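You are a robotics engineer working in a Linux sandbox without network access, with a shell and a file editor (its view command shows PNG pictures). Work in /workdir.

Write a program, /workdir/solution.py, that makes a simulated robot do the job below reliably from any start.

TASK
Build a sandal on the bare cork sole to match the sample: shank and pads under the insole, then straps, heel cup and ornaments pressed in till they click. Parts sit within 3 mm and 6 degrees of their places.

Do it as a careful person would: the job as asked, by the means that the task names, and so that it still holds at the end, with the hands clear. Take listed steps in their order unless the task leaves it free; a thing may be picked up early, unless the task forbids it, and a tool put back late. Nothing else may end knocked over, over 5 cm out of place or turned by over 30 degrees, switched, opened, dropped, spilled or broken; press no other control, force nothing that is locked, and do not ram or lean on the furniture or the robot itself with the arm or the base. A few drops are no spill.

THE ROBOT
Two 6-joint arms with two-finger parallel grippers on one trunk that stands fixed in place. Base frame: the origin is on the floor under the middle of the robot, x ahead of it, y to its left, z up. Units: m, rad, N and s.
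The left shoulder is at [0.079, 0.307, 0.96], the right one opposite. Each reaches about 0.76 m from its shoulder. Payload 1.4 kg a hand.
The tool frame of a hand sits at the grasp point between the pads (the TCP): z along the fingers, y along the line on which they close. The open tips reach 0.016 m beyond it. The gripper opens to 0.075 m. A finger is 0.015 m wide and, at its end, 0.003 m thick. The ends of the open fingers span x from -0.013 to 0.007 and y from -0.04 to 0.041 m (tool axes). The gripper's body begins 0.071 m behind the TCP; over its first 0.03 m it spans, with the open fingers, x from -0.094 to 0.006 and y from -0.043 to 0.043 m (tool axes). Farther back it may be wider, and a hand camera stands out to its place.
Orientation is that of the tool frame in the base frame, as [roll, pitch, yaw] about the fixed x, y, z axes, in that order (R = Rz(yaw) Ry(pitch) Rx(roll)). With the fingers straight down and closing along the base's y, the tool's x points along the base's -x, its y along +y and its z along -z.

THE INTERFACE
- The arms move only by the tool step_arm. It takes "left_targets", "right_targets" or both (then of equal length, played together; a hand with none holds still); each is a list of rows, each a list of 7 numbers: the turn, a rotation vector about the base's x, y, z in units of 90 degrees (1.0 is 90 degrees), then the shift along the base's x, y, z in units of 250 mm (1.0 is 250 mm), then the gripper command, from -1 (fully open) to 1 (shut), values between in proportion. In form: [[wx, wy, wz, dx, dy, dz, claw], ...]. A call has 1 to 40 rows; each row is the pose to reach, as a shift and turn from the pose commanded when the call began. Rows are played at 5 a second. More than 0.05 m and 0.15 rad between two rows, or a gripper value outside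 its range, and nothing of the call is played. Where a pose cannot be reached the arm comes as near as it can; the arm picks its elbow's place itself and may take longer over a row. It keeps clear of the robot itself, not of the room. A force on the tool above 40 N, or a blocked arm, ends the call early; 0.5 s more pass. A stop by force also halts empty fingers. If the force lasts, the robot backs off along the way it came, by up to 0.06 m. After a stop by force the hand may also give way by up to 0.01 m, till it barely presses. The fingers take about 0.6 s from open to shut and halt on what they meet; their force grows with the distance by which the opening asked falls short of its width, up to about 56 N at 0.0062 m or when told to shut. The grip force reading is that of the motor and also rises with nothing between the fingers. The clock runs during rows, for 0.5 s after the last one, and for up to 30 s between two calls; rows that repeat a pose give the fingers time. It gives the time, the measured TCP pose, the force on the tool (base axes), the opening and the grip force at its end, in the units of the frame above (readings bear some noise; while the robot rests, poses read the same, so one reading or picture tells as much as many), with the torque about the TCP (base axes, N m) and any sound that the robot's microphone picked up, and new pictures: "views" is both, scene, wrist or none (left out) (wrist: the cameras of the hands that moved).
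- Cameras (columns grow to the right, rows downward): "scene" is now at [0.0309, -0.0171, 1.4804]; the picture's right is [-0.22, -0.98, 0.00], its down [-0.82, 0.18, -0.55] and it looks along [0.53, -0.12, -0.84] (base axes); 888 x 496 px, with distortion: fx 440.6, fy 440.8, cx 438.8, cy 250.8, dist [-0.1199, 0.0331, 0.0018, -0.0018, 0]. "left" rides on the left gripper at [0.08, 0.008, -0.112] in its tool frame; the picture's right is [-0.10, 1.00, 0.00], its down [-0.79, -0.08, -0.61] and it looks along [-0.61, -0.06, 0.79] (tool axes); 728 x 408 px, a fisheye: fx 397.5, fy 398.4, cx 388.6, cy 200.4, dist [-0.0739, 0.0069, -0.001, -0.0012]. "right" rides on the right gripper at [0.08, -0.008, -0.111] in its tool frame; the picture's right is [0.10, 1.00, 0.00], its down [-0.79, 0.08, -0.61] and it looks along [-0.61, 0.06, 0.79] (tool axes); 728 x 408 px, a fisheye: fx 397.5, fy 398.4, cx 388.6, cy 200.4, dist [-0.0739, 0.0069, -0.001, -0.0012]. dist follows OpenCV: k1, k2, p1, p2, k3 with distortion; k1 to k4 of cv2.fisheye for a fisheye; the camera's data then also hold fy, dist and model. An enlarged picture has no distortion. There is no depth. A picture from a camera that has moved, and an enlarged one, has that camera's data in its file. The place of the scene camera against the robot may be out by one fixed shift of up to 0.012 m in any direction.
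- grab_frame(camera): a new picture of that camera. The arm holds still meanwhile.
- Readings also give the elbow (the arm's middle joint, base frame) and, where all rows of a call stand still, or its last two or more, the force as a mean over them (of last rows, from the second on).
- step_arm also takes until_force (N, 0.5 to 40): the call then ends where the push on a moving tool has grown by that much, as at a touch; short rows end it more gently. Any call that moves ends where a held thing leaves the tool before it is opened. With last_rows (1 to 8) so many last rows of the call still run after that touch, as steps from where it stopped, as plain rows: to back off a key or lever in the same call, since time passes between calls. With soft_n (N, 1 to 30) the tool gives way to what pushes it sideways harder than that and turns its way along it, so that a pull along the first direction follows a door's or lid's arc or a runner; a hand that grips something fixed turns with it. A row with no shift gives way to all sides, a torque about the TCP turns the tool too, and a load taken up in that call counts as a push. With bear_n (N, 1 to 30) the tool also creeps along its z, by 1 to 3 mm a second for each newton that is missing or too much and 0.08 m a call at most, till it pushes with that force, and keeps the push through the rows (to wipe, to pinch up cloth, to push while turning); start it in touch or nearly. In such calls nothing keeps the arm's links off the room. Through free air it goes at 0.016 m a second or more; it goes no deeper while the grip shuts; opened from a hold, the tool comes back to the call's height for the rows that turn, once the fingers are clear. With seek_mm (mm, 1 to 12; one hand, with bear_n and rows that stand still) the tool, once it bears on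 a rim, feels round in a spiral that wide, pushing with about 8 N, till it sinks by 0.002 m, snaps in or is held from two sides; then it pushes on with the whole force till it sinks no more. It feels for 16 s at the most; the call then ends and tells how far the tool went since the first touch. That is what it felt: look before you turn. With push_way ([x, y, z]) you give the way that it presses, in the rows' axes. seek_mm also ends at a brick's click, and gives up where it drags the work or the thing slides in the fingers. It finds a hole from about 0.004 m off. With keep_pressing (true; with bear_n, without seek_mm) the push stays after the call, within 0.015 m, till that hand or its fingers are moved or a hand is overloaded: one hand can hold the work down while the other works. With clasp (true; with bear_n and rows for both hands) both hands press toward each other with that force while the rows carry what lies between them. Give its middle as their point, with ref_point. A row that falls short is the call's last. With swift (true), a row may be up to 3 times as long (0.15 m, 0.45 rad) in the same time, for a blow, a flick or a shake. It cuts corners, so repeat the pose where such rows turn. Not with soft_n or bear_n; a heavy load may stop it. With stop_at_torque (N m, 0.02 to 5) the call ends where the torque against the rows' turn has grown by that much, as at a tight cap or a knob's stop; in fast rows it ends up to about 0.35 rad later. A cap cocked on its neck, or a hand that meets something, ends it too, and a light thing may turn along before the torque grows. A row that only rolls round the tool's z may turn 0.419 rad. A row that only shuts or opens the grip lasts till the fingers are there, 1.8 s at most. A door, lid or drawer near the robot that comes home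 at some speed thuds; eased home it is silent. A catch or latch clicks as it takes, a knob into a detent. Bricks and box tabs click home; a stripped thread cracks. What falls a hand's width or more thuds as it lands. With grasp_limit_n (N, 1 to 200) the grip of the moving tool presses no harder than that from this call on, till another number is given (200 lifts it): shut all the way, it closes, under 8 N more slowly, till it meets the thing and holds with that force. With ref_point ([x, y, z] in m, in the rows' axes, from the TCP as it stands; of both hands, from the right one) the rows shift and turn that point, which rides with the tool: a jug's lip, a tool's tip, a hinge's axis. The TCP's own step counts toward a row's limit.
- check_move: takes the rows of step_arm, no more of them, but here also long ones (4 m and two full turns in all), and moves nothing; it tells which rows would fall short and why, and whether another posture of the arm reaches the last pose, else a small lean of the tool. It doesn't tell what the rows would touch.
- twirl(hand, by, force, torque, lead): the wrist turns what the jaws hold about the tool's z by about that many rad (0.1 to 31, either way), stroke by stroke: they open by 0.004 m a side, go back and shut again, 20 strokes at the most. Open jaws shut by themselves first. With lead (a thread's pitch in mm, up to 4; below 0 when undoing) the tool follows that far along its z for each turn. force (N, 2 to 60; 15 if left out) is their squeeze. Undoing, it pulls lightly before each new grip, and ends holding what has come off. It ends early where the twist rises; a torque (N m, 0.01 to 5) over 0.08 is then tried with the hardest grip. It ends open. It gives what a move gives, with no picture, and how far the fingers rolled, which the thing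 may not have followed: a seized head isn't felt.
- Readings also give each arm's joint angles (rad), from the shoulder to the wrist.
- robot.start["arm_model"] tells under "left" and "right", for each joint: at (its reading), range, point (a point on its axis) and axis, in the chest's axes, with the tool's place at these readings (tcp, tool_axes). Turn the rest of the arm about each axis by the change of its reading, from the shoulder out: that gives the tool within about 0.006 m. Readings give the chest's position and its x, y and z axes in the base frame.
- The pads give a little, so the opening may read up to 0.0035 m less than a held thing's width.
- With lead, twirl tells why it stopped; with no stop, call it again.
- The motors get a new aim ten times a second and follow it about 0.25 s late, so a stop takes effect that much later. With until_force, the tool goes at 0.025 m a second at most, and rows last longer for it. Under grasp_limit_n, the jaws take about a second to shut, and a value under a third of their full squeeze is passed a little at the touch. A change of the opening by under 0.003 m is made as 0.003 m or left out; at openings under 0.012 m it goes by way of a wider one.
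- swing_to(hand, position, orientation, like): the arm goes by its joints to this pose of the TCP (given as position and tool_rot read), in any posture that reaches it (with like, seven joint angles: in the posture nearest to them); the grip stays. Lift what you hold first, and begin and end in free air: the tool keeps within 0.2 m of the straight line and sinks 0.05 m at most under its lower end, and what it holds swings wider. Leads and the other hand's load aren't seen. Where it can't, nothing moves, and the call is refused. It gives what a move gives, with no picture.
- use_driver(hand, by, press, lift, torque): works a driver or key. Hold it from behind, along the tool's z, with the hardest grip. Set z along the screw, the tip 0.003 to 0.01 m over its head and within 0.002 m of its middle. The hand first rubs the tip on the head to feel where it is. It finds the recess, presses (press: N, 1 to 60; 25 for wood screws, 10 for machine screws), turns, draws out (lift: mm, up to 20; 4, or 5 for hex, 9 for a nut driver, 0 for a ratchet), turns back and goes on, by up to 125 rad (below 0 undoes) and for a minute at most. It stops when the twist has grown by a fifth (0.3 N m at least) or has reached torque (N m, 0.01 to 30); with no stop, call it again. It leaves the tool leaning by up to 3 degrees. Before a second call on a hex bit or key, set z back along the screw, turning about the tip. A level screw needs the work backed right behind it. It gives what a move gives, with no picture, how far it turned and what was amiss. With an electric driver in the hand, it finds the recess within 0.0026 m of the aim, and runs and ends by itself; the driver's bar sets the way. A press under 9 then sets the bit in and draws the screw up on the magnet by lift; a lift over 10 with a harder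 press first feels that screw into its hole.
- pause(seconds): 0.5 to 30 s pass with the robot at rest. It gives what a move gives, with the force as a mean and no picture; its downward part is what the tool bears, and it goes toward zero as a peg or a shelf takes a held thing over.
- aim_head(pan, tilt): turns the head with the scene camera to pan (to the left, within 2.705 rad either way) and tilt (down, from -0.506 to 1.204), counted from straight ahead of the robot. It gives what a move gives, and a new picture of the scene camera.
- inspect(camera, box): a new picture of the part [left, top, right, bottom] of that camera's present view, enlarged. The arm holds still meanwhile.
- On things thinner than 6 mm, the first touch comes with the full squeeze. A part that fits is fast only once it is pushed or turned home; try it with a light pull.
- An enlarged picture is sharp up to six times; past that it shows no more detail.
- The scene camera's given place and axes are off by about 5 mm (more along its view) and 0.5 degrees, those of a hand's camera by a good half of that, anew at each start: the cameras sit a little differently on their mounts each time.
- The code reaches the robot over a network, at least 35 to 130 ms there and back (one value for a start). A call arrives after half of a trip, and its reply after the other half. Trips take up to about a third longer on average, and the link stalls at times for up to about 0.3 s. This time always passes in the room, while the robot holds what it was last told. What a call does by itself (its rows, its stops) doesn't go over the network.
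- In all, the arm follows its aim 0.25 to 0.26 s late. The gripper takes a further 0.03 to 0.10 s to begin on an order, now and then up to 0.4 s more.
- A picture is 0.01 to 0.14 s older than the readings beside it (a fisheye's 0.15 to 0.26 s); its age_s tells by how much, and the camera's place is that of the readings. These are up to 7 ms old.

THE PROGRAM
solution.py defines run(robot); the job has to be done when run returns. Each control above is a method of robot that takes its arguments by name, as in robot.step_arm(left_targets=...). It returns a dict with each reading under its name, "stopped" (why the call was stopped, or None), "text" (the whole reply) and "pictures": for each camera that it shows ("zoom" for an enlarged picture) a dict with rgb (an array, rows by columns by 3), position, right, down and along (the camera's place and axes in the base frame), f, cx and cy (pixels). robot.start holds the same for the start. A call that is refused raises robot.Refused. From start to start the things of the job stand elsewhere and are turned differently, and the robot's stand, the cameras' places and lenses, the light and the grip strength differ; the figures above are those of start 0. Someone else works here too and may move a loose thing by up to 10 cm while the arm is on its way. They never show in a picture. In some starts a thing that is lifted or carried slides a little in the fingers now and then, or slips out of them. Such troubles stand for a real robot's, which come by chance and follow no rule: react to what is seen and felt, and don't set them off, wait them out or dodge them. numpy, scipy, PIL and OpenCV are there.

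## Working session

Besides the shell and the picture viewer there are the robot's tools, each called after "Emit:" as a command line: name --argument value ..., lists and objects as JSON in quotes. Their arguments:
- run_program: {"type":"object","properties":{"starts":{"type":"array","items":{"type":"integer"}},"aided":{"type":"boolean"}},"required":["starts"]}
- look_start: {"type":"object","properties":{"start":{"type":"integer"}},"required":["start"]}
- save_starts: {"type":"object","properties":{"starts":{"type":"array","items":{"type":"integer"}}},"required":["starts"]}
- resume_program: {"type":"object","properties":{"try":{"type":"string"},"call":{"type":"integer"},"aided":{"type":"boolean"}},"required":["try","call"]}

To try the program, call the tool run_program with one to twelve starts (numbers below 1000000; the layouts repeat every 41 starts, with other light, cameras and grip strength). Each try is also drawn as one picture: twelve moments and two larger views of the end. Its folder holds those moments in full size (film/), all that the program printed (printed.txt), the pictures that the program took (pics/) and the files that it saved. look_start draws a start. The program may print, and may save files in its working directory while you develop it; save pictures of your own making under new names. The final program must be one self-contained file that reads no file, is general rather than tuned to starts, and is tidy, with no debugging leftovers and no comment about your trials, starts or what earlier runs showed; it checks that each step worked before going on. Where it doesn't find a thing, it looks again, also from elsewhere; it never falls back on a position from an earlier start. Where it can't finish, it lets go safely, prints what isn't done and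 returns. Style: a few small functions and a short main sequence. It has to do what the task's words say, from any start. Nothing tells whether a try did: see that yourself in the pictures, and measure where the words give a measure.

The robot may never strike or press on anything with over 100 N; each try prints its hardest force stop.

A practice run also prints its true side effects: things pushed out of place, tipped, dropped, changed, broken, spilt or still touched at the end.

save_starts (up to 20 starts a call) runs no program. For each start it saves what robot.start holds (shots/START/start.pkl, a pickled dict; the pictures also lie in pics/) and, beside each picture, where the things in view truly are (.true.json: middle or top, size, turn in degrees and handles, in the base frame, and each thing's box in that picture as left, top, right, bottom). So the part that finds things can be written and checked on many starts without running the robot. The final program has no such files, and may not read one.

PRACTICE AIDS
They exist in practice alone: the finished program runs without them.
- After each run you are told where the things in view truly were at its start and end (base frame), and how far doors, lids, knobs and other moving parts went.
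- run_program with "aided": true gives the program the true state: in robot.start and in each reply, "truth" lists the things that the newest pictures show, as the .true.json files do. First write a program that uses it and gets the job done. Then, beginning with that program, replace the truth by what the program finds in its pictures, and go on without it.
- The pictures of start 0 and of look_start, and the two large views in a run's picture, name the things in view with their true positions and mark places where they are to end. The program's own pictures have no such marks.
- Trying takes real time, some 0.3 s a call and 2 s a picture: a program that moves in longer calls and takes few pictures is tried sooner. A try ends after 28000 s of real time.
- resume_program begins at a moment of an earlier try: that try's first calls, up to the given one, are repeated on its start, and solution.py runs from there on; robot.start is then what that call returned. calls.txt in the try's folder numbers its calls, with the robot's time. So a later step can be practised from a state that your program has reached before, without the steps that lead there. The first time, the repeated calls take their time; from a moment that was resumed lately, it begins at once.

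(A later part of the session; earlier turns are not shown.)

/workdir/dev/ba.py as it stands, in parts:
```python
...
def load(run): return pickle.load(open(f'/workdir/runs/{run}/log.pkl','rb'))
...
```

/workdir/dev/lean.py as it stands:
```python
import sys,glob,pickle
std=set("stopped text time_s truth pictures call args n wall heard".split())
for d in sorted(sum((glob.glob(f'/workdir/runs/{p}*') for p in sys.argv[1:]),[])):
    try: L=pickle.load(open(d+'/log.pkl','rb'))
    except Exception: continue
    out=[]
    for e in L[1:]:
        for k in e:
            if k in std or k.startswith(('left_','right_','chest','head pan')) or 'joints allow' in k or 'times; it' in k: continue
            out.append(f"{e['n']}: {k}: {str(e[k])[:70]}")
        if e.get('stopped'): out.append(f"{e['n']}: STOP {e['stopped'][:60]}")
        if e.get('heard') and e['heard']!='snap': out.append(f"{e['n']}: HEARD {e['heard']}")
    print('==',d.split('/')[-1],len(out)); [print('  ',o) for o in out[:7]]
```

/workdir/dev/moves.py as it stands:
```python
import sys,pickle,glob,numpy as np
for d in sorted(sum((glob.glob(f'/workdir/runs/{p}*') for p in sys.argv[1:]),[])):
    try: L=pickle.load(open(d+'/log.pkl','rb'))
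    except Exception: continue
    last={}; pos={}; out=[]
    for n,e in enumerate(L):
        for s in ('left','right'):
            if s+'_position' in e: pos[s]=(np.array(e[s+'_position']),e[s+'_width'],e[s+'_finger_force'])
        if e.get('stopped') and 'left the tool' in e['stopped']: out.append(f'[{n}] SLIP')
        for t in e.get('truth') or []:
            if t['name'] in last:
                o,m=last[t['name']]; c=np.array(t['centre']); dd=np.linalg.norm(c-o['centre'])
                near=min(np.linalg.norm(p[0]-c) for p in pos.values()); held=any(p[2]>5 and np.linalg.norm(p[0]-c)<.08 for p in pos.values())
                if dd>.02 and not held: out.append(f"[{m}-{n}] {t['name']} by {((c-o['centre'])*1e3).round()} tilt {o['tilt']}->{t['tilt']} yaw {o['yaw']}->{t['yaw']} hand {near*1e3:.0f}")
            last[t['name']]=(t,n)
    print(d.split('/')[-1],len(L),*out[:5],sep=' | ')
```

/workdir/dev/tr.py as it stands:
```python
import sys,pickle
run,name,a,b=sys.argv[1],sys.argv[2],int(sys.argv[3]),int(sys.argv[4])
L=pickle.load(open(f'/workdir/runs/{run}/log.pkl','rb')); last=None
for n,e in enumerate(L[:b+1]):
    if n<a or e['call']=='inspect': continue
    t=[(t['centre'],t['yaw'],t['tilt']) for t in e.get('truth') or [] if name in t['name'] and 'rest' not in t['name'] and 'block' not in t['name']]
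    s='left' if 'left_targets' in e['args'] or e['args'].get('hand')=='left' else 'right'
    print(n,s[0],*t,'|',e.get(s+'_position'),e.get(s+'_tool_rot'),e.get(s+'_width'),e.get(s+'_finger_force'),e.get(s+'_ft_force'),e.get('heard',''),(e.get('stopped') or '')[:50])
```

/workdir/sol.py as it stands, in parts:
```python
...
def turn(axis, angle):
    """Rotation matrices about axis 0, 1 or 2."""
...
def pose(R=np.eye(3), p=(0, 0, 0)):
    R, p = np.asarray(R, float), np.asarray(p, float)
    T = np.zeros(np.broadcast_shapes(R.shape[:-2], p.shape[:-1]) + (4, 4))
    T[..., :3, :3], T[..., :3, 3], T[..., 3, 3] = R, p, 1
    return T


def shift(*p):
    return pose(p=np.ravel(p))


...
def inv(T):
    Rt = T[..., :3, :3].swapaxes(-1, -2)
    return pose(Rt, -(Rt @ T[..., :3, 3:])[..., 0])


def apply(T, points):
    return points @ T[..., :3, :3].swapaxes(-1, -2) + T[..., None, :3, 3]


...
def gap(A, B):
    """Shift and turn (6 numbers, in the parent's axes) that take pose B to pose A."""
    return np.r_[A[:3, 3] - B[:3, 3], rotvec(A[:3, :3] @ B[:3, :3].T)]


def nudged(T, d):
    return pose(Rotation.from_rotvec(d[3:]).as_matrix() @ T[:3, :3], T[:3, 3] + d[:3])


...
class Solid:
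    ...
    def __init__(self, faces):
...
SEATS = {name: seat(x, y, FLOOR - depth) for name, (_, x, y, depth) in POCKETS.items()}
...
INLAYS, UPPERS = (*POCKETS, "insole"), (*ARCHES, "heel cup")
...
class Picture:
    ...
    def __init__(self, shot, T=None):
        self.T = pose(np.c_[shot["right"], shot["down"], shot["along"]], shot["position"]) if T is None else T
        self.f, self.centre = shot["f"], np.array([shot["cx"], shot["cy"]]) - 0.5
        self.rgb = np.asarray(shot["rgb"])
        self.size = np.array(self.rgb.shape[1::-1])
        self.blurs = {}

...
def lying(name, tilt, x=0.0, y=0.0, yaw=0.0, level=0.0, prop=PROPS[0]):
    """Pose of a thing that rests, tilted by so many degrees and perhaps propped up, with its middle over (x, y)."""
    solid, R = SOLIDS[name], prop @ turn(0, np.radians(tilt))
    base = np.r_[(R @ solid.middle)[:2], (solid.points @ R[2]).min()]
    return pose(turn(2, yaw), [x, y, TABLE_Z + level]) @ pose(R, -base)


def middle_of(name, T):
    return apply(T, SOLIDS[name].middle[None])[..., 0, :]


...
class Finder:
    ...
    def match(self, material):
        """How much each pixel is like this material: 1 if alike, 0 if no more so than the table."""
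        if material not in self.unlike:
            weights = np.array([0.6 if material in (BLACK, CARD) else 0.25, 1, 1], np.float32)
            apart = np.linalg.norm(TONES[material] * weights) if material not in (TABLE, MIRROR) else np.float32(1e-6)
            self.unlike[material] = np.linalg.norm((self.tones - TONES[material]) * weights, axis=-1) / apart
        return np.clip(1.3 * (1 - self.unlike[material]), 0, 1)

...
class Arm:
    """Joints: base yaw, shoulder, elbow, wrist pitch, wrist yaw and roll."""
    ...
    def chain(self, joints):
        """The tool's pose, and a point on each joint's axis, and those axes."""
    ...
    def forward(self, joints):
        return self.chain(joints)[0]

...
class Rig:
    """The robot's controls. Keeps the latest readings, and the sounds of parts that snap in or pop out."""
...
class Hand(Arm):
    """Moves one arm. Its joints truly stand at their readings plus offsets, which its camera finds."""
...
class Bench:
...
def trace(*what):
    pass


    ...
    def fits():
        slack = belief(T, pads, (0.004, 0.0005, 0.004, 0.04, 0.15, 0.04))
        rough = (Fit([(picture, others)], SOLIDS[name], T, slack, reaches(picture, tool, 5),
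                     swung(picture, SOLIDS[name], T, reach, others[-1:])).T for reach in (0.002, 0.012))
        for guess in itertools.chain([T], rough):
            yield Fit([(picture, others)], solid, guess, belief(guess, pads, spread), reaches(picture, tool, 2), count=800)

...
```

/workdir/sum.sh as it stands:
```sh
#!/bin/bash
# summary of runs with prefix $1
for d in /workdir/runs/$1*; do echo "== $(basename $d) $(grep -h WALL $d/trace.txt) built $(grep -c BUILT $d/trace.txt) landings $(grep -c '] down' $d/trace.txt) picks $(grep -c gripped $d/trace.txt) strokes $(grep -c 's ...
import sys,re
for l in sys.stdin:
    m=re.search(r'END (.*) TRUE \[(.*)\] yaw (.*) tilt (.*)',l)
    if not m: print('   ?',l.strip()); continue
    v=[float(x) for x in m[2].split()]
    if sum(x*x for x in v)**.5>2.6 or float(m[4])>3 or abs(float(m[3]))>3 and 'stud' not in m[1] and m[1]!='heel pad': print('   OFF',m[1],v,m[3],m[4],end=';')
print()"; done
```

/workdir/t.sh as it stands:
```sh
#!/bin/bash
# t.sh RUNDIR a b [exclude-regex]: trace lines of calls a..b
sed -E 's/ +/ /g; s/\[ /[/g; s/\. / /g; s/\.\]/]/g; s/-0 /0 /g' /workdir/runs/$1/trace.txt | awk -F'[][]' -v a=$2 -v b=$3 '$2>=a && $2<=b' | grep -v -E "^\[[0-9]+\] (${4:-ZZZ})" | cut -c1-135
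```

```bash
cd /workdir && ./sum.sh 059 12; python3 dev/lean.py 059 | grep -v "so far" | cut -c1-160; python3 dev/moves.py 059 | cut -c1-420
```

```text
== 059_start13 [663] WALL 1334 MB 666 built 9 landings 14 picks 18 strokes 0
[110] TROUBLE the heel pad is not where it was
[189] TROUBLE it slipped out of the fingers
[494] TROUBLE it slipped out of the fingers
[590] TROUBLE the buckle is not held as it should be
[622] TROUBLE the buckle is not where it was
[662] TROUBLE the buckle is nowhere to be seen
   OFF buckle [-69.1, -344.9, -72.9] 16.0 180;   OFF large stud [-143.6, -202.1, -94.6] 59.0 0;
== 059_start15 [591] WALL 1244 MB 811 built 11 landings 11 picks 17 strokes 1
[356] TROUBLE the instep strap is not where it was
[462] TROUBLE there is no clear way

== 059_start17 [658] WALL 1358 MB 662 built 11 landings 15 picks 19 strokes 1
[86] TROUBLE the shank is not where it was
[400] TROUBLE the instep strap is not where it was

== 059_start18 [558] WALL 1138 MB 661 built 11 landings 13 picks 19 strokes 1

== 059_start19 [668] WALL 1488 MB 661 built 11 landings 22 picks 18 strokes 0
[79] TROUBLE it slipped out of the fingers

== 059_start20 [477] WALL 968 MB 662 built 3 landings 9 picks 7 strokes 5
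[131] TROUBLE the sole is not where it was
[161] TROUBLE something is in the way of the fingers
[341] TROUBLE it slipped out of the fingers
[412] TROUBLE the arm is held up
[433] TROUBLE the insole is not where it was
[441] TROUBLE no hand can get at the insole
[451] TROUBLE the insole is not where it was
[464] TROUBLE the insole is not held as it should be
[470] TROUBLE no hand can get at the insole
[472] TROUBLE no hand can get at the insole
[474] TROUBLE no hand can get at the insole
[476] TROUBLE no hand can get at the insole
   OFF insole [-103.0, 254.0, -22.1] -13.0 8;   OFF toe strap [-134.9, 60.5, -33.2] -47.0 90;   OFF wide strap [-133.5, -244.9, -34.1] -13.0 90;   OFF instep strap [73.7, -352.8, -49.2] 29.0 90;   OFF heel cup [-96.2, -488.6, -30.1] 63.0 90;   OFF small stud [-148.9, -102.5, -54.6] 77.0 0;   OFF buckle [48.5, -180.9, -54.9] 5.0 0;   OFF large stud [-106.3, 15.2, -94.6] -2.0 0;
== 059_start21 [546] WALL 1162 MB 659 built 11 landings 11 picks 17 strokes 2
[360] TROUBLE the heel cup is not where it was
[362] TROUBLE the arm was stopped
[367] TROUBLE the arm is held up
[432] TROUBLE the small stud is not where it was

== 059_start22 [542] WALL 1156 MB 665 built 11 landings 15 picks 17 strokes 0

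== 059_start13 4
   188: stopped in row 7 (left hand): the held thing left the tool; the commanded pose is now the measured o
   188: STOP stopped in row 7 (left hand): the held thing left the tool; 
   493: stopped in row 7 (left hand): the held thing left the tool; the commanded pose is now the measured o
   493: STOP stopped in row 7 (left hand): the held thing left the tool; 
== 059_start15 0
== 059_start17 43
   608: stopped in row 5 (right hand): the arm was blocked (hand on something outside); the commanded pose is
   608: STOP stopped in row 5 (right hand): the arm was blocked (hand on 
   610: stopped in row 8 (right hand): the arm was blocked (hand on something outside); the commanded pose is
   610: STOP stopped in row 8 (right hand): the arm was blocked (hand on 
== 059_start18 0
== 059_start19 2
   78: stopped in row 14 (left hand): the held thing left the tool; the commanded pose is now the measured o
   78: STOP stopped in row 14 (left hand): the held thing left the tool;
== 059_start20 4
   340: stopped in row 5 (left hand): the held thing left the tool; the commanded pose is now the measured o
   340: STOP stopped in row 5 (left hand): the held thing left the tool; 
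   415: stopped in row 15 (left hand): the held thing left the tool; the commanded pose is now the measured o
   415: STOP stopped in row 15 (left hand): the held thing left the tool;
== 059_start21 280
   359: the right forearm leant on something, up to 18 N: 
   361: the right forearm leant on something, up to 30 N: 
   361: stopped in row 6 (right hand): the arm was blocked; the commanded pose is now the measured one
   361: STOP stopped in row 6 (right hand): the arm was blocked; the comm
== 059_start22 0
059_start13 | 664 | [108-109] heel pad by [51. 23.  0.] tilt 0->0 yaw 97.0->90.0 hand 75 | [188] SLIP | [194-195] leather insole by [-26.   0.  -4.] tilt 0->18 yaw -176.0->-171.0 hand 47 | [493] SLIP | [492-493] heel cup by [ 59.  29. -23.] tilt 0->0 yaw -160.0->-165.0 hand 153
059_start15 | 592 | [21-22] cork sole by [-7. 53.  0.] tilt 0->0 yaw 179.0->178.0 hand 120
059_start17 | 659 | [394-395] instep strap by [ -7.  52. -26.] tilt 6->90 yaw -161.0->-175.0 hand 75
059_start18 | 559
059_start19 | 669 | [78] SLIP
059_start20 | 478 | [340] SLIP | [415] SLIP | [414-415] leather insole by [-130.  273.  -44.] tilt 0->9 yaw 174.0->148.0 hand 150 | [461-462] leather insole by [ 27. -16.  -1.] tilt 9->6 yaw 148.0->162.0 hand 42
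059_start21 | 547
059_start22 | 543
```

```bash
cd /workdir && ./t.sh 059_start21 352 385 "stand|sample|sign|evenness|carrier" | head -30; python3 dev/tr.py 059_start21 "heel cup" 355 372 | cut -c1-190; python3 - <<'E'
import pickle,numpy as np
L=pickle.load(open('/workdir/runs/059_start21/log.pkl','rb'))
for n in range(357,369):
    e=L[n]
    if e['call']!='inspect': print(n,e['call'],e.get('right_joint angles'),e.get('right_elbow'),len(e['args'].get('right_targets',[])),[k for k in e if 'leant' in k])
st=pickle.load(open(sorted(__import__('glob').glob('/workdir/runs/059_start21/state3*.pkl'))[-1],'rb')); print(st['table'],st['correction'][:3,3],[h['offsets'].round(3) for h in st['hands']])
print([(t['name'],t['centre'],t['size']) for t in L[0]['truth'] if 'flask' in t['name'] or 'chest' in t['name']])
E
```

```text
[352] pressed 24 [-1 0.4 -2.5 0.6 0 -0.2] [-0.5, -0.6, 22.2] 1 TRUE [0 -0.1 -0.2] yaw -1.0 tilt 0
[356] BUILT instep strap TRUE [0 -0.1 -0.2] yaw -1.0 tilt 0
[356] CHECKPOINT instep strap t 681.7 wall 669
[360] heel cup r q 0.49 n 453 [-36 0 0.3 1.1 2.3 -5.6]
[360] TROUBLE the heel cup is not where it was
[362] TROUBLE the arm was stopped
[365] buckle r q 0.28 n 367 [-16.8 -4 0 0.1 0 -5.1]
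[365] large stud r q 0.87 n 36 [-0.5 -2.2 0 0 0 -0.2]
[365] small stud r q 0.20 n 357 [11.4 -10.9 0 0 0 -0.1]
[365] scan [48.6 -45.7 74 ] {'heel cup': array([462., -436., 766])}
[367] TROUBLE the arm is held up
[369] buckle r q 0.46 n 369 [-26.1 -2.2 -0.4 0 0.1 -1.3]
[369] large stud r q 0.95 n 72 [-1.3 -1.5 0 0 0 0 ]
[369] small stud r q 0.27 n 410 [11.3 -11.1 0 0 0 0 ]
[369] scan [44.7 -46 74 ] {'heel cup': array([461., -435., 765])}
[372] heel cup r q 0.91 n 453 [0.4 -0.4 3.2 -0.2 -0.3 -0.3]
[372] small stud r q 0.00 n 15 [0.3 -7.8 0 0 0 0.1]
[374] heel cup r q 0.89 n 454 [0.8 1.9 -0.2 0.1 0 0.4]
[375] at grasp [1.3 0.5 0 1.8 -2.9 -1.5]
[376] gripped heel cup 67.19999999999999 68.16774303298914 26.0
[378] hold heel cup r q 0.94 n 679 [-0.4 -0.4 -0.2 0.1 -0.1 -0.2]
[380] hold heel cup r q 0.94 n 679 [0 0 0 0.1 0 0 ]
[381] put down [-0.1 0.7 0.3 3.5 1.5 -8 ]
355 l ([0.501, -0.41, 0.763], 151.0, 90) | [0.3862, 0.0823, 0.847] [3.086, -0.028, 3.109] 0.0336 0.0 [-0.4, 0.3, -0.1]  
356 l ([0.501, -0.41, 0.763], 151.0, 90) | [0.3875, 0.0816, 0.8733] [3.091, -0.021, 3.112] 0.0336 0.0 [1.6, -1.9, -0.3]  
357 l ([0.501, -0.41, 0.763], 151.0, 90) | [0.1069, 0.4151, 1.0326] [3.114, 0.228, -2.007] 0.0336 0.2 [0.2, -0.3, -0.6]  
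358 l ([0.501, -0.41, 0.763], 151.0, 90) | [0.107, 0.4157, 1.0306] [3.112, 0.213, -2.009] 0.0336 0.0 [-0.7, 0.1, -1.0]  
359 r ([0.501, -0.41, 0.763], 151.0, 90) | [0.5173, -0.4263, 0.8973] [3.056, 0.012, 1.133] 0.075 0.0 [-1.5, -1.1, 1.6]  
361 r ([0.501, -0.41, 0.763], 151.0, 90) | [0.5064, -0.4211, 0.8877] [3.021, 0.093, 1.52] 0.075 0.1 [-4.7, 0.6, -0.8]  stopped in row 6 (right hand): the arm was blocked
362 r ([0.501, -0.41, 0.763], 151.0, 90) | [0.5066, -0.4224, 0.8882] [3.021, 0.093, 1.519] 0.075 0.0 [-0.5, -0.3, 0.3]  
363 r ([0.501, -0.41, 0.763], 151.0, 90) | [0.478, -0.4197, 0.8961] [-2.621, 0.038, -2.391] 0.075 0.1 [0.5, 0.4, 0.0]  
364 r ([0.501, -0.41, 0.763], 151.0, 90) | [0.4955, -0.4052, 0.9195] [-2.609, -0.396, -1.702] 0.075 0.0 [1.6, 0.0, 1.6]  
366 r ([0.501, -0.41, 0.763], 151.0, 90) | [0.4773, -0.4165, 0.8559] [-3.078, 0.007, -2.031] 0.075 0.0 [-7.1, 1.2, 4.2]  
367 r ([0.501, -0.41, 0.763], 151.0, 90) | [0.4713, -0.415, 0.8608] [-3.101, 0.0, -2.03] 0.075 0.0 [-0.4, 0.3, -0.3]  
368 r ([0.501, -0.41, 0.763], 151.0, 90) | [0.4763, -0.4006, 0.9251] [-2.691, -0.468, -1.918] 0.075 0.1 [-1.0, 0.2, -0.5]  
370 r ([0.501, -0.41, 0.763], 151.0, 90) | [0.4474, -0.4129, 0.8599] [3.061, 0.137, 2.18] 0.075 0.1 [-2.6, 0.7, -0.5]  
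371 r ([0.501, -0.41, 0.763], 151.0, 90) | [0.4787, -0.4483, 0.8748] [3.018, -0.241, 1.14] 0.075 0.1 [-1.9, 2.6, -0.6]  
357 step_arm [-1.047, -0.557, 0.0, 1.974, 1.351, 1.58, -0.044] [0.0, -0.1971, 1.184] 0 []
358 step_arm [-1.047, -0.557, 0.0, 1.974, 1.351, 1.58, -0.044] [0.0, -0.1971, 1.184] 0 []
359 step_arm [-0.356, 0.737, 0.0, 1.147, 1.175, 1.59, 1.653] [0.2451, -0.369, 1.156] 17 ['the right forearm leant on something, up to 18 N']
361 step_arm [-0.337, 0.698, 0.0, 1.241, 1.059, 1.625, 1.276] [0.239, -0.3629, 1.1621] 20 ['the right forearm leant on something, up to 30 N']
362 swing_to [-0.339, 0.7, 0.0, 1.239, 1.061, 1.625, 1.276] [0.239, -0.3629, 1.1621] 0 []
363 step_arm [-0.086, 0.414, 0.0, 1.772, 0.532, 1.885, -0.892] [0.186, -0.3107, 1.202] 20 []
364 step_arm [0.002, 0.314, 0.0, 1.957, 0.347, 1.979, -1.656] [0.1621, -0.3002, 1.211] 10 []
366 step_arm [-0.169, 0.681, 0.0, 1.408, 0.991, 1.583, -1.281] [0.2429, -0.3311, 1.1648] 14 ['the right forearm leant on something, up to 34 N']
367 step_arm [-0.169, 0.672, 0.0, 1.403, 1.028, 1.583, -1.281] [0.2421, -0.331, 1.1669] 2 ['the right forearm leant on something, up to 29 N']
368 step_arm [0.065, 0.426, 0.0, 1.752, 0.677, 2.149, -1.354] [0.1889, -0.292, 1.2] 9 []
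[[ 0.17216245 -0.60219906]
 [ 0.59216245  0.59780094]] [-0.00383755 -0.01419906  0.        ] [array([-0.039, -0.008,  0.002, -0.023, -0.025, -0.006]), array([-0.063, -0.006,  0.027,  0.105,  0.01 ,  0.034])]
[]
```

View /workdir/runs/059_start21/film.png

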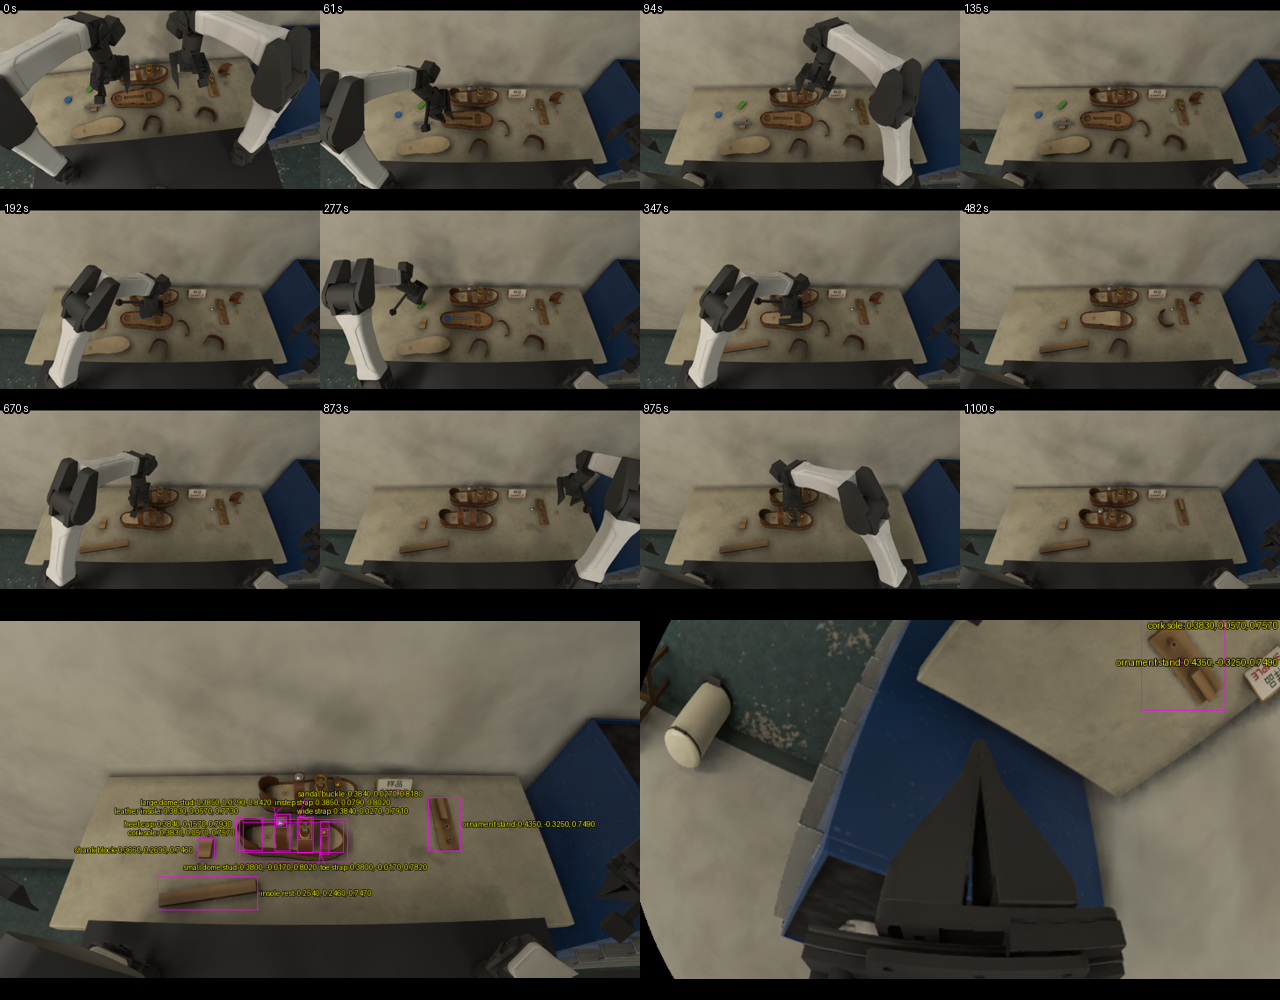

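```bash
cd /workdir && ./t.sh 059_start21 0 66 | cut -c1-250 | head -24; grep -h "sole \[" runs/059_start21/trace.txt | head -1 | sed -E 's/ +/ /g' | cut -c1-400; grep -E "\] (wide strap|toe strap|instep strap|buckle|small stud|large stud|heel cup|stand|sole) r q" runs/059_start21/trace.txt | sed -E 's/ +/ /g' | awk -F'[][]' '{split($4,a," "); if (a[1]^2+a[2]^2>64) print}' | head -30; grep -h residuals runs/059*/trace.txt
```

```text
[18] calibration l q 0.96 n 690 [-1.7 13.9 0.2 2.1 0.5 -1.4]
[20] calibration l q 0.95 n 538 [1.4 -1.7 1.7 -0.2 -0.1 0.1]
[23] calibration l q 0.95 n 675 [4.3 4.6 -0.8 0.3 -0.1 0.2]
[26] calibration l q 0.88 n 661 [0.9 -2.4 0.9 0 0.1 -0.2]
[29] calibration l q 0.95 n 624 [1.6 3.4 -1.4 0.5 0.2 -0.2]
[32] calibration l q 0.96 n 645 [-2.1 -3.5 -1 0 -0.3 -0.2]
[37] calibration r q 0.95 n 662 [3.3 44.3 14.4 4.6 -5.8 2.5]
[40] calibration r q 0.88 n 603 [9.6 -6.6 3.6 -1.6 -1.8 -0.6]
[42] calibration r q 0.87 n 663 [3.3 4.7 -0.5 0.5 -0.1 0.1]
[45] calibration r q 0.95 n 580 [-7.6 0 0 -0.3 -0.9 0.1]
[47] calibration r q 0.92 n 564 [-2.8 -4 -2.3 -0.6 -0.1 -0.2]
[49] calibration r q 0.95 n 684 [-2.5 -1.4 -3.6 -0.3 0.3 -0.3]
[61] residuals [1.3 1.1 0.8 0.6 1.1 0.7]
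[61] sole [-5.4 -16.6 0 ] sample [-5.2 -16.4 -0.6] insole [-7.6 -17.4 0 ] shank [-4.1 -12.9 0 ] block [-4.1 -12.9 0 ] heel p [-3.4 -11.
[61] CHECKPOINT calibrated t 135.1 wall 177
[64] shank l q 1.00 n 500 [7.8 -2.2 -0.9 0.9 -0.2 -3.6]
[64] sole l q 0.93 n 231 [-2.2 -0.7 -1.8 0.2 0 0 ]
[64] insole l q 0.53 n 415 [12.3 5 1.1 -0.2 0.2 -3.3]
[64] forefoot pad l q 0.95 n 475 [9.9 -7.7 -0.9 -0.1 0.1 -3.5]
[66] shank l q 0.96 n 472 [0.5 -0.2 0.8 0.5 0.8 -0.2]
[61] sole [ -5.4 -16.6 0. ] sample [ -5.2 -16.4 -0.6] insole [ -7.6 -17.4 0. ] shank [ -4.1 -12.9 0. ] block [ -4.1 -12.9 0. ] heel p [ -3.4 -11.1 0.5] forefo [ -4.4 -13.5 0.5] buckle [ -0.9 -20.7 0.3] stand [ -2.1 -20.4 0. ] toe st [ -3. -19. -0.] wide s [ -4.1 -20. -0. ] heel c [ -0.6 -22.1 1.3] instep [ -5.3 -17.1 -0. ] large [ -1.6 -20. 0.2] small [ -0.5 -22.2 0.2]
[191] toe strap r q 0.92 n 331 [-17.5 8.2 0.6 -0.2 -0.3 -2.6]
[191] sole r q 0.84 n 226 [-6.1 5.7 1.4 0.5 -0.3 -0.3]
[191] instep strap r q 1.00 n 341 [-9.9 16.8 -0.1 -0.1 -0.5 -4.2]
[237] wide strap r q 0.94 n 435 [-25.5 11.4 0.1 -0.1 0.1 -3.7]
[237] large stud r q 0.93 n 215 [-29.4 -0.3 -0.7 -0.1 -0.1 0.1]
[360] heel cup r q 0.49 n 453 [-36. 0. 0.3 1.1 2.3 -5.6]
[365] buckle r q 0.28 n 367 [-16.8 -4. -0. 0.1 0. -5.1]
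[365] stand r q 0.32 n 220 [-7.6 -4.2 -1. -0.2 -0. -0.6]
[365] small stud r q 0.20 n 357 [ 11.4 -10.9 0. 0. -0. -0.1]
[369] buckle r q 0.46 n 369 [-26.1 -2.2 -0.4 -0. 0.1 -1.3]
[369] small stud r q 0.27 n 410 [ 11.3 -11.1 0. 0. -0. -0. ]
[434] buckle r q 0.81 n 396 [-30.6 -0.6 -1.7 -0.1 -0. -3.7]
[434] stand r q 0.96 n 386 [-29.9 -0.3 2.5 -0.1 0. -3.6]
[434] large stud r q 0.98 n 419 [-14.6 9.4 0.7 -0.1 -0. -0.6]
[62] residuals [0.8 0.9 1.2 0.8 0.9 0.9]
[105] residuals [1.4 1.  0.9 1.1 0.8 0.7]
[60] residuals [1.5 1.1 0.9 1.  0.9 1. ]
[62] residuals [1.4 0.8 0.6 1.1 1.  0.9]
[57] residuals [1.1 0.7 0.9 0.8 0.7 1. ]
[64] residuals [0.7 0.9 0.8 0.8 0.4 0.7]
[61] residuals [1.3 1.1 0.8 0.6 1.1 0.7]
[61] residuals [0.7 1.3 0.7 0.9 0.5 0.7]
```

```bash
cd /workdir && cat dev/t_cal.py | head -50; cat dev/tf.py | head -12; ls runs | tail -42 | tr '\n' ' '
```

```text
import sys,pickle; sys.path[:0]=['/workdir','/workdir/dev']
from sol import *
np.set_printoptions(precision=3,suppress=True,linewidth=200)
r=sys.argv[1]
L=pickle.load(open(f'/workdir/runs/{r}/log.pkl','rb'))
shots=[dict(e['pictures']['zoom'],rgb=cv2.imdecode(e['pictures']['zoom']['jpg'],1)) for e in L if e['call']=='inspect' and e['args']['camera']=='scene'][:9]
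v=top_view(shots); tab=find_table(v); P=Finder(v,tab).search({n:SOLIDS[n] for n in sum(SEARCH_ORDER,())},{})
room=Room(tab,[(SOLIDS[n],T) for n,T in P.items()]); print(tab)
class R: start=dict(L[0],pictures={k:dict(v,rgb=cv2.imdecode(v['jpg'],1)) for k,v in L[0]['pictures'].items()})
rig=Rig(R); [rig.readings.update({k:v for k,v in e.items() if k!='pictures'}) for e in L]
for side in('left','right'):
    h=Hand(rig,side); print(side,h.joints,room.clearances(h,h.joints[None],hand_balls(75)).ravel())
    spots=viewpoints(h,room,P['sole'][:3,3]+[0,0,.034],.2,.34,.09); g=spots[h.forward(spots)[:,2,3].argmax()]; print(len(spots),g,h.forward(g)[:3,3])
    for s in np.linspace(0,1,8):
        j=h.joints+[s*(g[0]-h.joints[0]),0,0,0,0,0]; print(j[0].round(2),room.clearances(h,j[None],hand_balls(75)).ravel(),end='; ')
    print()
from ba import *
import time
TRUE={'sole':'cork sole','shank':'shoe shank','insole':'leather insole','small stud':'small dome stud','large stud':'large dome stud','buckle':'sandal buckle','stand':'ornament stand','block':'shank block','sample':'finished sandal'}
def truth_of(L):
    d={}
    for e in L:
        for t in e.get('truth',[]): d[t['name']]=t
    return d
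if __name__=='__main__':
  ims=[]
  for r in sys.argv[1:]:
    d,T,tr=pickle.load(open(f'/workdir/v/top_{r}.pkl','rb')); v=Picture(d,T)
052_start4 052_start6 052_start7 052_start8 052_start9 053_start9 054_start9 055_start0 055_start1 055_start10 055_start2 055_start4 055_start7 055_start8 055_start9 056_start9 057_start0 057_start1 057_start10 057_start11 057_start3 057_start4 057_start5 057_start6 057_start7 057_start9 058_start12 058_start13 058_start14 058_start16 058_start41 058_start44 058_start45 058_start47 059_start13 059_start15 059_start17 059_start18 059_start19 059_start20 059_start21 059_start22 
```

```bash
cd /workdir && cat > dev/caldata.py <<'E'
import sys,pickle,glob; sys.path[:0]=['/workdir','/workdir/dev']
from sol import *
TRUE={'sole':'cork sole','shank':'shoe shank','insole':'leather insole','small stud':'small dome stud','large stud':'large dome stud','buckle':'sandal buckle','stand':'ornament stand'}
out={}
for d in sorted(sum((glob.glob(f'/workdir/runs/{p}*') for p in sys.argv[1:]),[])):
    try: L=pickle.load(open(d+'/log.pkl','rb')); F=pickle.load(open(d+'/fits.pkl','rb'))
    except Exception: continue
    S=sorted(glob.glob(d+'/state*.pkl'),key=lambda f:int(f.split('state')[1][:-4]))
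    if len(S)<3: continue
    st=pickle.load(open(S[0],'rb')); ncal=int(S[0].split('state')[1][:-4])
    import re
    Q={}
    for l in open(d+'/trace.txt'):
        m=re.match(r'\[(\d+)\] (.*) [lr] q ([\d.]+) n (\d+)',l)
        if m: Q[int(m[1]),m[2]]=(float(m[3]),int(m[4]))
    class R: start=dict(L[0],pictures={k:dict(v,rgb=None) for k,v in L[0]['pictures'].items()})
    rig=Rig(R); H={}
    for side in('left','right'):
        h=H[side]=Hand.__new__(Hand); Arm.__init__(h,side); h.rig=rig; h.offsets=np.zeros(6)
    J={}; TR={}; tr={}
    for n,e in enumerate(L):
        rig.readings.update({k:v for k,v in e.items() if k!='pictures'})
        tr={**tr,**{t['name']:t for t in e.get('truth') or []}}
        if e['call']=='inspect' and e['args']['camera']!='scene': J[n]=(e['args']['camera'],H[e['args']['camera']].joints); TR[n]=tr
    cal=[]; later=[]; guess=None
    for n,what,p,T,T0,tool,w in F:
        q,seen=Q.get((n,what),(0,0))
        if what=='calibration':
            if guess is None or n>30 and J[n][0]=='left' and cal and cal[-1][0]=='right': guess=T0; cal=[]; truesole=TR[n]['cork sole']
            if q>.5: cal.append((*J[n],inv(p['T'])@T))
        elif what in SEATS or what in('stand','sole'):
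            t=TR[n].get(TRUE.get(what,what))
            if q>.85 and seen>150 and t and what not in UPPERS: later.append((*J[n],apply(inv(p['T']),middle_of(what,T)[None])[0],np.array(t['centre']),what,n))
    out[d.split('/')[-1]]=dict(cal=cal,later=later,guess=guess,truesole=truesole,mounts={h['side']:h['mount'] for h in st['hands']},offsets={h['side']:h['offsets'] for h in st['hands']},sole=st['poses']['sole'])
    print(d[-12:],len(cal),len(later),flush=True)
pickle.dump(out,open('/workdir/v/caldata.pkl','wb'))
E
python3 dev/caldata.py 055 057 058 059 | tr '\n' ';'
cat > dev/caltest.py <<'E'
import sys,pickle; sys.path[:0]=['/workdir','/workdir/dev']
from sol import *
np.set_printoptions(precision=1,suppress=True,linewidth=200)
D=pickle.load(open('/workdir/v/caldata.pkl','rb')); A={s:Arm(s) for s in('left','right')}
def solve(r,sp=(1e-3,1e-3,1e-3,.005,.005,.003),po=[.03]*6,ps=(.008,.008,.02),loss='soft_l1'):
    guess=r['guess']
    sole=lambda x: shift(*x[12:14],0)@guess@pose(turn(2,x[14]))
    def errors(x):
        o=dict(zip(A,x[:12].reshape(2,6)))
        g=[gap(A[s].forward(j+o[s])@r['mounts'][s]@seen,sole(x)) for s,j,seen in r['cal']]
        return np.r_[np.ravel(g),x]/np.r_[list(sp)*len(g),po,po,ps]
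    x=least_squares(errors,np.zeros(15),loss=loss,f_scale=2).x
    return dict(zip(A,x[:12].reshape(2,6))),sole(x),x
def score(r,o,S):
    fr=(middle_of('sole',S)-r['truesole']['centre'])*[1,1,0]
    return np.array([apply(A[s].forward(j+o[s])@r['mounts'][s],p[None])[0]-c-fr for s,j,p,c,w,n in r['later']])*1e3,fr*1e3
def ev(verbose=False,**k):
    W=[];FR=[];Y=[]
    for name,r in D.items():
        o,S,x=solve(r,**k); e,fr=score(r,o,S); yaw=lambda T:(np.degrees(np.arctan2(T[1,0],T[0,0]))-r['truesole']['yaw']+180)%360-180
        W.append([np.percentile(np.hypot(*e[:,:2].T),97),np.percentile(np.abs(e[:,2]),97),np.abs(e[:,0]+fr[0]).max()]); FR.append(fr[:2]); Y.append(yaw(S))
        if verbose: print(name,f'yaw head {yaw(r["guess"]):.1f} cal {yaw(S):.1f} headshift',(middle_of('sole',r['guess'])-r['truesole']['centre'])[:2]*1e3,'frame',fr[:2],'worst',np.array(W[-1]),'off',x[:12]*57.3)
    W=np.array(W); print(k,'mean',W.mean(0),'max',W.max(0),'yaw rms %.2f'%np.sqrt(np.mean(np.square(Y))),'frame rms',np.sqrt(np.mean(np.square(FR),0)))
if __name__=='__main__': ev(True)
E
python3 dev/caltest.py | cut -c1-190
```

```text
s/055_start0 12 53;s/055_start1 12 29;s/055_start2 12 40;s/055_start4 12 73;s/055_start8 12 69;s/055_start9 12 62;s/057_start0 12 98;/057_start10 12 54;/057_start11 12 52;s/057_start4 12 56;s/057_start5 12 46;s/057_start7 12 76;s/057_start9 12 51;/058_start12 12 42;/058_start14 12 42;/058_start16 12 50;/058_start41 12 67;/058_start44 12 52;/058_start45 12 45;/058_start47 12 56;/059_start13 12 95;/059_start15 12 43;/059_start17 12 50;/059_start18 12 59;/059_start19 12 69;/059_start20 12 72;/059_start21 12 45;/059_start22 12 55;055_start0 yaw head -0.2 cal 0.6 headshift [ 7.3 -0.2] frame [-6.2  3. ] worst [ 9.4  5.1 15.6] off [ 0.9  0.6 -0.   3.6 -0.1 -1.1 -0.3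 -0.2  0.3  1.5  1.8 -3.1]
055_start1 yaw head 0.1 cal -1.3 headshift [-0.6  7.9] frame [  2. -10.] worst [6.9 4.  8.6] off [-1.3 -0.1 -0.1 -1.7  0.5  1.4 -1.4 -0.1  0.3  1.4 -0.8 -0.5]
055_start2 yaw head -0.4 cal 0.6 headshift [-9.3 -5.5] frame [-0.7  4.3] worst [8.7 3.  9.6] off [ 0.8 -0.2  0.2  1.9  0.5 -1.2  0.8 -0.5  0.4 -0.3 -1.   1.1]
055_start4 yaw head 0.3 cal 1.9 headshift [14.6  0.3] frame [ 6.6 12.5] worst [12.4  2.9 17.3] off [ 1.5  0.2 -0.5  0.7  1.7 -1.5  1.5  0.2 -0.6 -2.8 -1.   3.4]
055_start8 yaw head -0.6 cal 1.6 headshift [ 3.5 -5.4] frame [9.8 9.4] worst [16.6  5.4 20.6] off [ 2.3  0.6  0.1  1.5 -0.4  4.5  1.8  0.2 -1.  -2.3 -0.2 -4.2]
055_start9 yaw head -0.2 cal 1.6 headshift [-2.1  1.3] frame [-2.8 16.2] worst [13.6  3.7 19.1] off [ 1.9 -0.6  1.3  2.1  2.  -4.   0.6 -0.4  0.5 -1.3  2.9 -1. ]
057_start0 yaw head -0.2 cal 0.6 headshift [ 7.3 -0.2] frame [-5.8  3.9] worst [ 7.9  3.9 14.1] off [ 1.   0.5  0.1  3.6 -0.1 -1.  -0.2 -0.1  0.2  1.4  1.8 -3. ]
057_start10 yaw head -0.7 cal 0.4 headshift [24.3 -6.1] frame [2.2 4.8] worst [8.8 4.1 5.8] off [-0.1 -0.5  1.   0.2  3.7 -0.9  0.2 -0.1 -0.1 -0.6  0.2  1.6]
057_start11 yaw head 0.3 cal 0.8 headshift [10.8 -6.8] frame [-5.8  4.2] worst [12.4  5.2 15.9] off [ 1.6  2.6 -2.6  6.7 -0.3  3.4 -0.7 -0.3  0.7  1.1  1.9  1.5]
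057_start4 yaw head 0.3 cal 1.8 headshift [14.6  0.3] frame [ 6.7 11.9] worst [15.3  5.  19.5] off [ 1.4  0.2 -0.6  0.7  1.7 -1.5  1.4  0.1 -0.5 -2.8 -1.1  3.5]
057_start5 yaw head -0.3 cal 1.1 headshift [ 7.1 -6.7] frame [0.1 7.4] worst [12.4  3.3 13.9] off [ 0.6  0.1  0.3  2.1  0.8  3.9  0.5 -0.3  0.2 -0.6  1.2 -2.1]
057_start7 yaw head 0.5 cal 0.2 headshift [ -2.5 -14.9] frame [-10.1   2. ] worst [ 6.8  3.8 15.8] off [-0.  -0.3  0.6  2.5  1.2  0.  -0.1  0.7 -0.6  3.4 -0.4  1.1]
057_start9 yaw head -0.2 cal 1.1 headshift [-2.   1.2] frame [ 0.6 12.7] worst [14.3  5.7 14.3] off [ 1.8  0.8 -0.9  3.2  1.9 -3.6  0.2 -0.3  0.3 -1.2  2.9 -1.1]
058_start12 yaw head 0.3 cal -1.1 headshift [-2.6 15.6] frame [-8.6 -5.6] worst [12.   3.5 19.4] off [-0.9 -0.   0.3  0.3 -0.5  6.  -1.   0.2  0.1  3.4 -0.3 -2.3]
058_start14 yaw head -0.1 cal 0.8 headshift [2.7 0.7] frame [-3.9  3.4] worst [8.1 2.  9.8] off [ 0.2 -0.5  0.7  1.4  1.8 -1.9  0.1 -0.2  0.5  0.4  0.4 -1.8]
058_start16 yaw head -0.4 cal 1.8 headshift [6.9 0.2] frame [11.6 13.3] worst [16.7  2.9 25.2] off [ 1.7 -0.3 -0.  -0.3  2.2  1.4  1.4  0.1 -0.8 -4.7  1.3 -3.3]
058_start41 yaw head -0.6 cal 0.3 headshift [ 10.8 -10.4] frame [-5.9  1. ] worst [ 6.4  4.5 11.9] off [ 0.9  0.9 -0.7  3.9 -0.2 -0.9 -0.4 -0.4  0.8  1.   1.8 -3. ]
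058_start44 yaw head 0.4 cal -2.0 headshift [-17.6   3.7] frame [  8.4 -11.6] worst [19.7  4.5 17.3] off [-1.8 -0.4 -0.2 -2.3  0.1  2.2 -2.   0.3  0.5  2.1 -0.3  1.4]
058_start45 yaw head 0.1 cal 1.8 headshift [-11.6   7.1] frame [ 5.1 13.2] worst [13.8  3.  19.7] off [ 1.6 -0.1 -0.1  0.5  1.6 -1.3  1.5  0.1 -0.3 -3.  -1.   3.6]
058_start47 yaw head -0.1 cal -1.6 headshift [ 9.  11.6] frame [ 1.8 -5.2] worst [15.7  6.2 15.8] off [-0.3 -0.6  0.3 -0.5 -1.4  4.  -1.7 -0.   1.2  2.4  0.4  3.5]
059_start13 yaw head 0.2 cal 0.6 headshift [4.6 6.9] frame [-6.5  1.8] worst [11.2  2.9 17. ] off [ 1.  -0.4  1.2  1.6 -0.4 -3.  -0.4  0.2  0.1  1.9  0.4  1.7]
059_start15 yaw head 0.5 cal 1.5 headshift [ 8.5 -0.7] frame [-5.9  4.3] worst [ 8.7  3.8 15. ] off [ 1.1 -0.2  0.5  2.1  0.4 -2.7  0.8 -0.3  0.7 -0.  -0.3 -2.3]
059_start17 yaw head -0.6 cal -0.6 headshift [5.1 7.9] frame [15.7 -3.2] worst [15.   5.3 21.5] off [ 1.2 -0.5 -0.3 -3.2 -2.5 -3.8 -0.7  0.3 -0.7 -1.2 -0.3 -2.6]
059_start18 yaw head 1.2 cal 1.9 headshift [-4.2  7.5] frame [4.1 8.4] worst [15.7  3.2 12.2] off [ 2.4  0.2  0.1  2.   0.1 -1.7  0.5 -0.1 -0.2 -1.7  1.8 -2.6]
059_start19 yaw head 0.1 cal 0.6 headshift [ 4.8 -0.6] frame [-7.4  4.6] worst [12.3  2.8 20.9] off [ 1.4 -0.4  1.   2.3 -0.3 -0.4 -0.5 -0.   0.5  1.8  2.3 -1.5]
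059_start20 yaw head -0.9 cal -1.8 headshift [5.1 7.4] frame [  2. -11.] worst [ 9.3  5.8 11.9] off [-0.7 -0.1 -0.2 -1.  -0.3 -0.8 -1.   0.2 -0.1  2.  -2.   1.3]
059_start21 yaw head -0.2 cal -3.6 headshift [-1.6 -2.4] frame [ -5.4 -16.6] worst [30.   1.8 37.4] off [-2.2 -0.5  0.1 -1.3 -1.4 -0.3 -3.6 -0.3  1.6  6.   0.6  2. ]
059_start22 yaw head -0.2 cal 1.7 headshift [2.3 7.7] frame [ 4.9 12.6] worst [16.7  3.3 21. ] off [ 2.1 -0.7  1.2  1.4  0.1 -3.2  0.9 -0.1 -0.6 -1.5  1.6  1.8]
{} mean [12.7  4.  16.6] max [30.   6.2 37.4] yaw rms 1.45 frame rms [6.6 9. ]
```

```bash
cd /workdir/dev && cat > /tmp/c1.py <<'E'
import sys; sys.path.insert(0,'/workdir/dev')
from caltest import *
ev(loss='linear')
ev(ps=(.008,.008,.005))
ev(ps=(.008,.008,.005),loss='linear')
ev(po=[.005,.01,.01,.04,.04,.04],ps=(.008,.008,.005),loss='linear')
ev(po=[.005,.005,.005,.04,.04,.04],ps=(.008,.008,.005),loss='linear')
ev(po=[.003,.005,.005,.04,.04,.04],ps=(.008,.008,.003),loss='linear')
ev(po=[.003,.005,.005,.04,.04,.04],ps=(.008,.008,.003),sp=(2e-3,2e-3,1e-3,.01,.01,.01),loss='linear')
ev(po=[.005,.007,.007,.04,.04,.04],ps=(.008,.008,.005),sp=(2e-3,2e-3,1.5e-3,.01,.01,.01),loss='linear')
ev(po=[.002,.002,.002,.04,.04,.04],ps=(.008,.008,.005),sp=(2e-3,2e-3,1.5e-3,.01,.01,.01),loss='linear')
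E
python3 /tmp/c1.py | cut -c1-250
```

```text
{'loss': 'linear'} mean [12.8  4.  16.6] max [29.8  7.6 37.4] yaw rms 1.45 frame rms [6.6 9. ]
{'ps': (0.008, 0.008, 0.005)} mean [12.2  3.9 16. ] max [29.2  6.3 36.7] yaw rms 1.24 frame rms [6.6 8.2]
{'ps': (0.008, 0.008, 0.005), 'loss': 'linear'} mean [12.   4.  15.6] max [27.5  7.6 34.9] yaw rms 1.04 frame rms [6.7 7.4]
{'po': [0.005, 0.01, 0.01, 0.04, 0.04, 0.04], 'ps': (0.008, 0.008, 0.005), 'loss': 'linear'} mean [11.1  4.  14.7] max [25.   6.8 31.6] yaw rms 0.93 frame rms [6.7 5.8]
{'po': [0.005, 0.005, 0.005, 0.04, 0.04, 0.04], 'ps': (0.008, 0.008, 0.005), 'loss': 'linear'} mean [11.5  3.9 15. ] max [26.1  6.4 31.7] yaw rms 0.97 frame rms [6.5 6.3]
{'po': [0.003, 0.005, 0.005, 0.04, 0.04, 0.04], 'ps': (0.008, 0.008, 0.003), 'loss': 'linear'} mean [10.6  4.  14.1] max [23.9  6.8 29. ] yaw rms 0.64 frame rms [6.7 4.3]
{'po': [0.003, 0.005, 0.005, 0.04, 0.04, 0.04], 'ps': (0.008, 0.008, 0.003), 'sp': (0.002, 0.002, 0.001, 0.01, 0.01, 0.01), 'loss': 'linear'} mean [10.7  4.1 14.2] max [24.5  7.2 28.5] yaw rms 0.44 frame rms [6.8 3.5]
{'po': [0.005, 0.007, 0.007, 0.04, 0.04, 0.04], 'ps': (0.008, 0.008, 0.005), 'sp': (0.002, 0.002, 0.0015, 0.01, 0.01, 0.01), 'loss': 'linear'} mean [10.9  4.  14.2] max [25.   6.9 29. ] yaw rms 0.54 frame rms [6.5 4.2]
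{'po': [0.002, 0.002, 0.002, 0.04, 0.04, 0.04], 'ps': (0.008, 0.008, 0.005), 'sp': (0.002, 0.002, 0.0015, 0.01, 0.01, 0.01), 'loss': 'linear'} mean [10.5  4.  14.5] max [20.9  6.5 28.5] yaw rms 0.51 frame rms [7.3 3.1]
```

```bash
cd /workdir/dev && cat > /tmp/c2.py <<'E'
import sys; sys.path.insert(0,'/workdir/dev')
from caltest import *
def tau(a,j):
    T,P,ax=a.chain(j)
    cs=[(P[1]+P[2])/2,(P[2]+P[3])/2,P[4],(T@[-.02,0,-.1,1])[:3]]; m=[1.2,1.,.6,.7]; first=[1,2,3,5]
    return np.array([sum(mi*9.8*np.cross(c-P[i],-UP)@ax[i] for c,mi,f in zip(cs,m,first) if f>=i) for i in range(6)])
J0=np.array([0,.5,1.5,.8,0,0])
def model(a,j,x,terms):
    k=6; j2=j+x[:6]; pre=post=np.eye(4)
    for t in terms:
        v=x[k:k+6]; k+=6
        if t=='gain': j2=j2+v*(j-J0)
        if t=='sag': j2=j2+v*tau(a,j)/[5,5,5,1,.5,.2]
        if t=='base': pre=shift(a.base)@nudged(np.eye(4),v*[.3,.3,.3,1,1,1])@shift(-a.base)
        if t=='mount': post=nudged(np.eye(4),v*[.3,.3,.3,1,1,1])
        if t=='sin': j2=j2+v*np.sin(j-J0)
        if t=='cos': j2=j2+v*(np.cos(j-J0)-1)
    return pre@a.forward(j2),post
def fit(r,s,terms):
    a=A[s]; t=r['truesole']; S=lying('sole',0,*t['centre'][:2],np.radians(t['yaw']))
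    cal=[c for c in r['cal'] if c[0]==s]; lat=[c for c in r['later'] if c[0]==s][::2]
    def cam(j,x):
        T,post=model(a,j,x,terms); return T@r['mounts'][s]@post
    def err(x):
        Sx=nudged(S,np.r_[0,0,0,0,0,x[-1]])
        g=[gap(cam(j,x)@seen,Sx)/[1e-3,1e-3,1e-3,.005,.005,.005] for _,j,seen in cal]
        e=[(apply(cam(j,x),p[None])[0]-c)/1.5e-3 for _,j,p,c,w,n in lat]
        return np.r_[np.ravel(g),np.ravel(e),x[:-1]/.05,x[-1]/.005]
    x=least_squares(err,np.zeros(7+6*len(terms)),loss='soft_l1',f_scale=2,max_nfev=12).x; e=err(x)
    return x,np.sqrt(np.mean(e[:len(cal)*6]**2)),np.sqrt(np.mean(np.minimum(e[len(cal)*6:-len(x)]**2,25)))*1.5
if __name__=='__main__':
  names=['059_start21','058_start44','058_start16','059_start22','055_start8','059_start17']
  for terms in ([],['gain'],['sag'],['base'],['mount'],['gain','cos']):
    R=[fit(D[n],s,terms) for n in names for s in A]
    print(terms,'cal',np.array([r[1] for r in R]),'later',np.array([r[2] for r in R]),flush=True)
    if len(terms)==1: print('    mean',np.mean([r[0][6:12] for r in R[::2]],0)*1e3,np.mean([r[0][6:12] for r in R[1::2]],0)*1e3,'sd',np.std([r[0][6:12] for r in R],0)*1e3)
E
timeout 550 python3 /tmp/c2.py | cut -c1-250
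```

```text
[] cal [1.6 3.2 3.3 1.4 1.  3.8 1.  2.3 1.1 3.  3.9 1.4] later [1.6 6.5 2.3 3.7 1.4 4.6 1.9 4.3 2.7 3.8 3.7 3.4]
['gain'] cal [0.9 2.1 1.4 1.1 0.7 1.6 0.8 0.9 1.2 1.6 2.5 0.5] later [0.6 4.6 1.1 3.4 1.3 2.2 1.7 2.3 2.2 1.6 2.3 2.3]
    mean [  3.3  12.9  -2.6 -12.   -8.2   0.4] [  6.5   6.1  -9.3 -17.3  -8.3   1.6] sd [22.7 23.2  7.6  5.8  4.1  2.3]
['sag'] cal [1.  2.4 1.8 1.1 0.8 2.1 0.8 1.5 0.8 2.1 2.6 0.8] later [1.1 6.5 1.8 3.4 1.3 3.8 1.7 3.6 2.5 3.2 3.  2.4]
    mean [-0.  12.9  0.2 15.6  5.3 -2.4] [  0.   15.6 -14.5  19.6   4.8  -1.7] sd [ 0.  13.  29.2 10.7  9.6  3.9]
['base'] cal [0.8 0.7 0.8 0.8 0.8 0.9 0.6 0.6 0.7 1.  1.1 0.5] later [0.8 1.4 0.8 2.1 1.1 1.5 1.2 2.3 1.2 0.9 1.9 2.7]
    mean [-12.2   7.6   4.7   0.9 -10.8   0.7] [-6.4 -9.6  9.1 -2.  -4.4  1.4] sd [49.7 13.4 10.5  5.5 10.2  4.1]
['mount'] cal [1.2 4.8 2.6 1.4 0.8 3.4 1.  1.9 1.1 1.8 2.6 0.8] later [1.3 6.1 2.1 3.7 1.4 3.9 1.8 3.3 2.7 3.3 3.4 2.5]
    mean [ -0.7   7.1 -12.8  -1.8   0.7   1.2] [ -2.8   7.  -10.9  -0.5   2.3  -3.2] sd [10.4  8.4 20.4  2.4 13.1 17.2]
['gain', 'cos'] cal [0.8 2.5 1.3 1.2 0.7 1.5 0.8 0.9 1.  1.6 2.4 0.5] later [0.5 3.3 1.  2.8 1.2 1.6 1.6 2.2 2.1 1.5 2.2 1.9]
```

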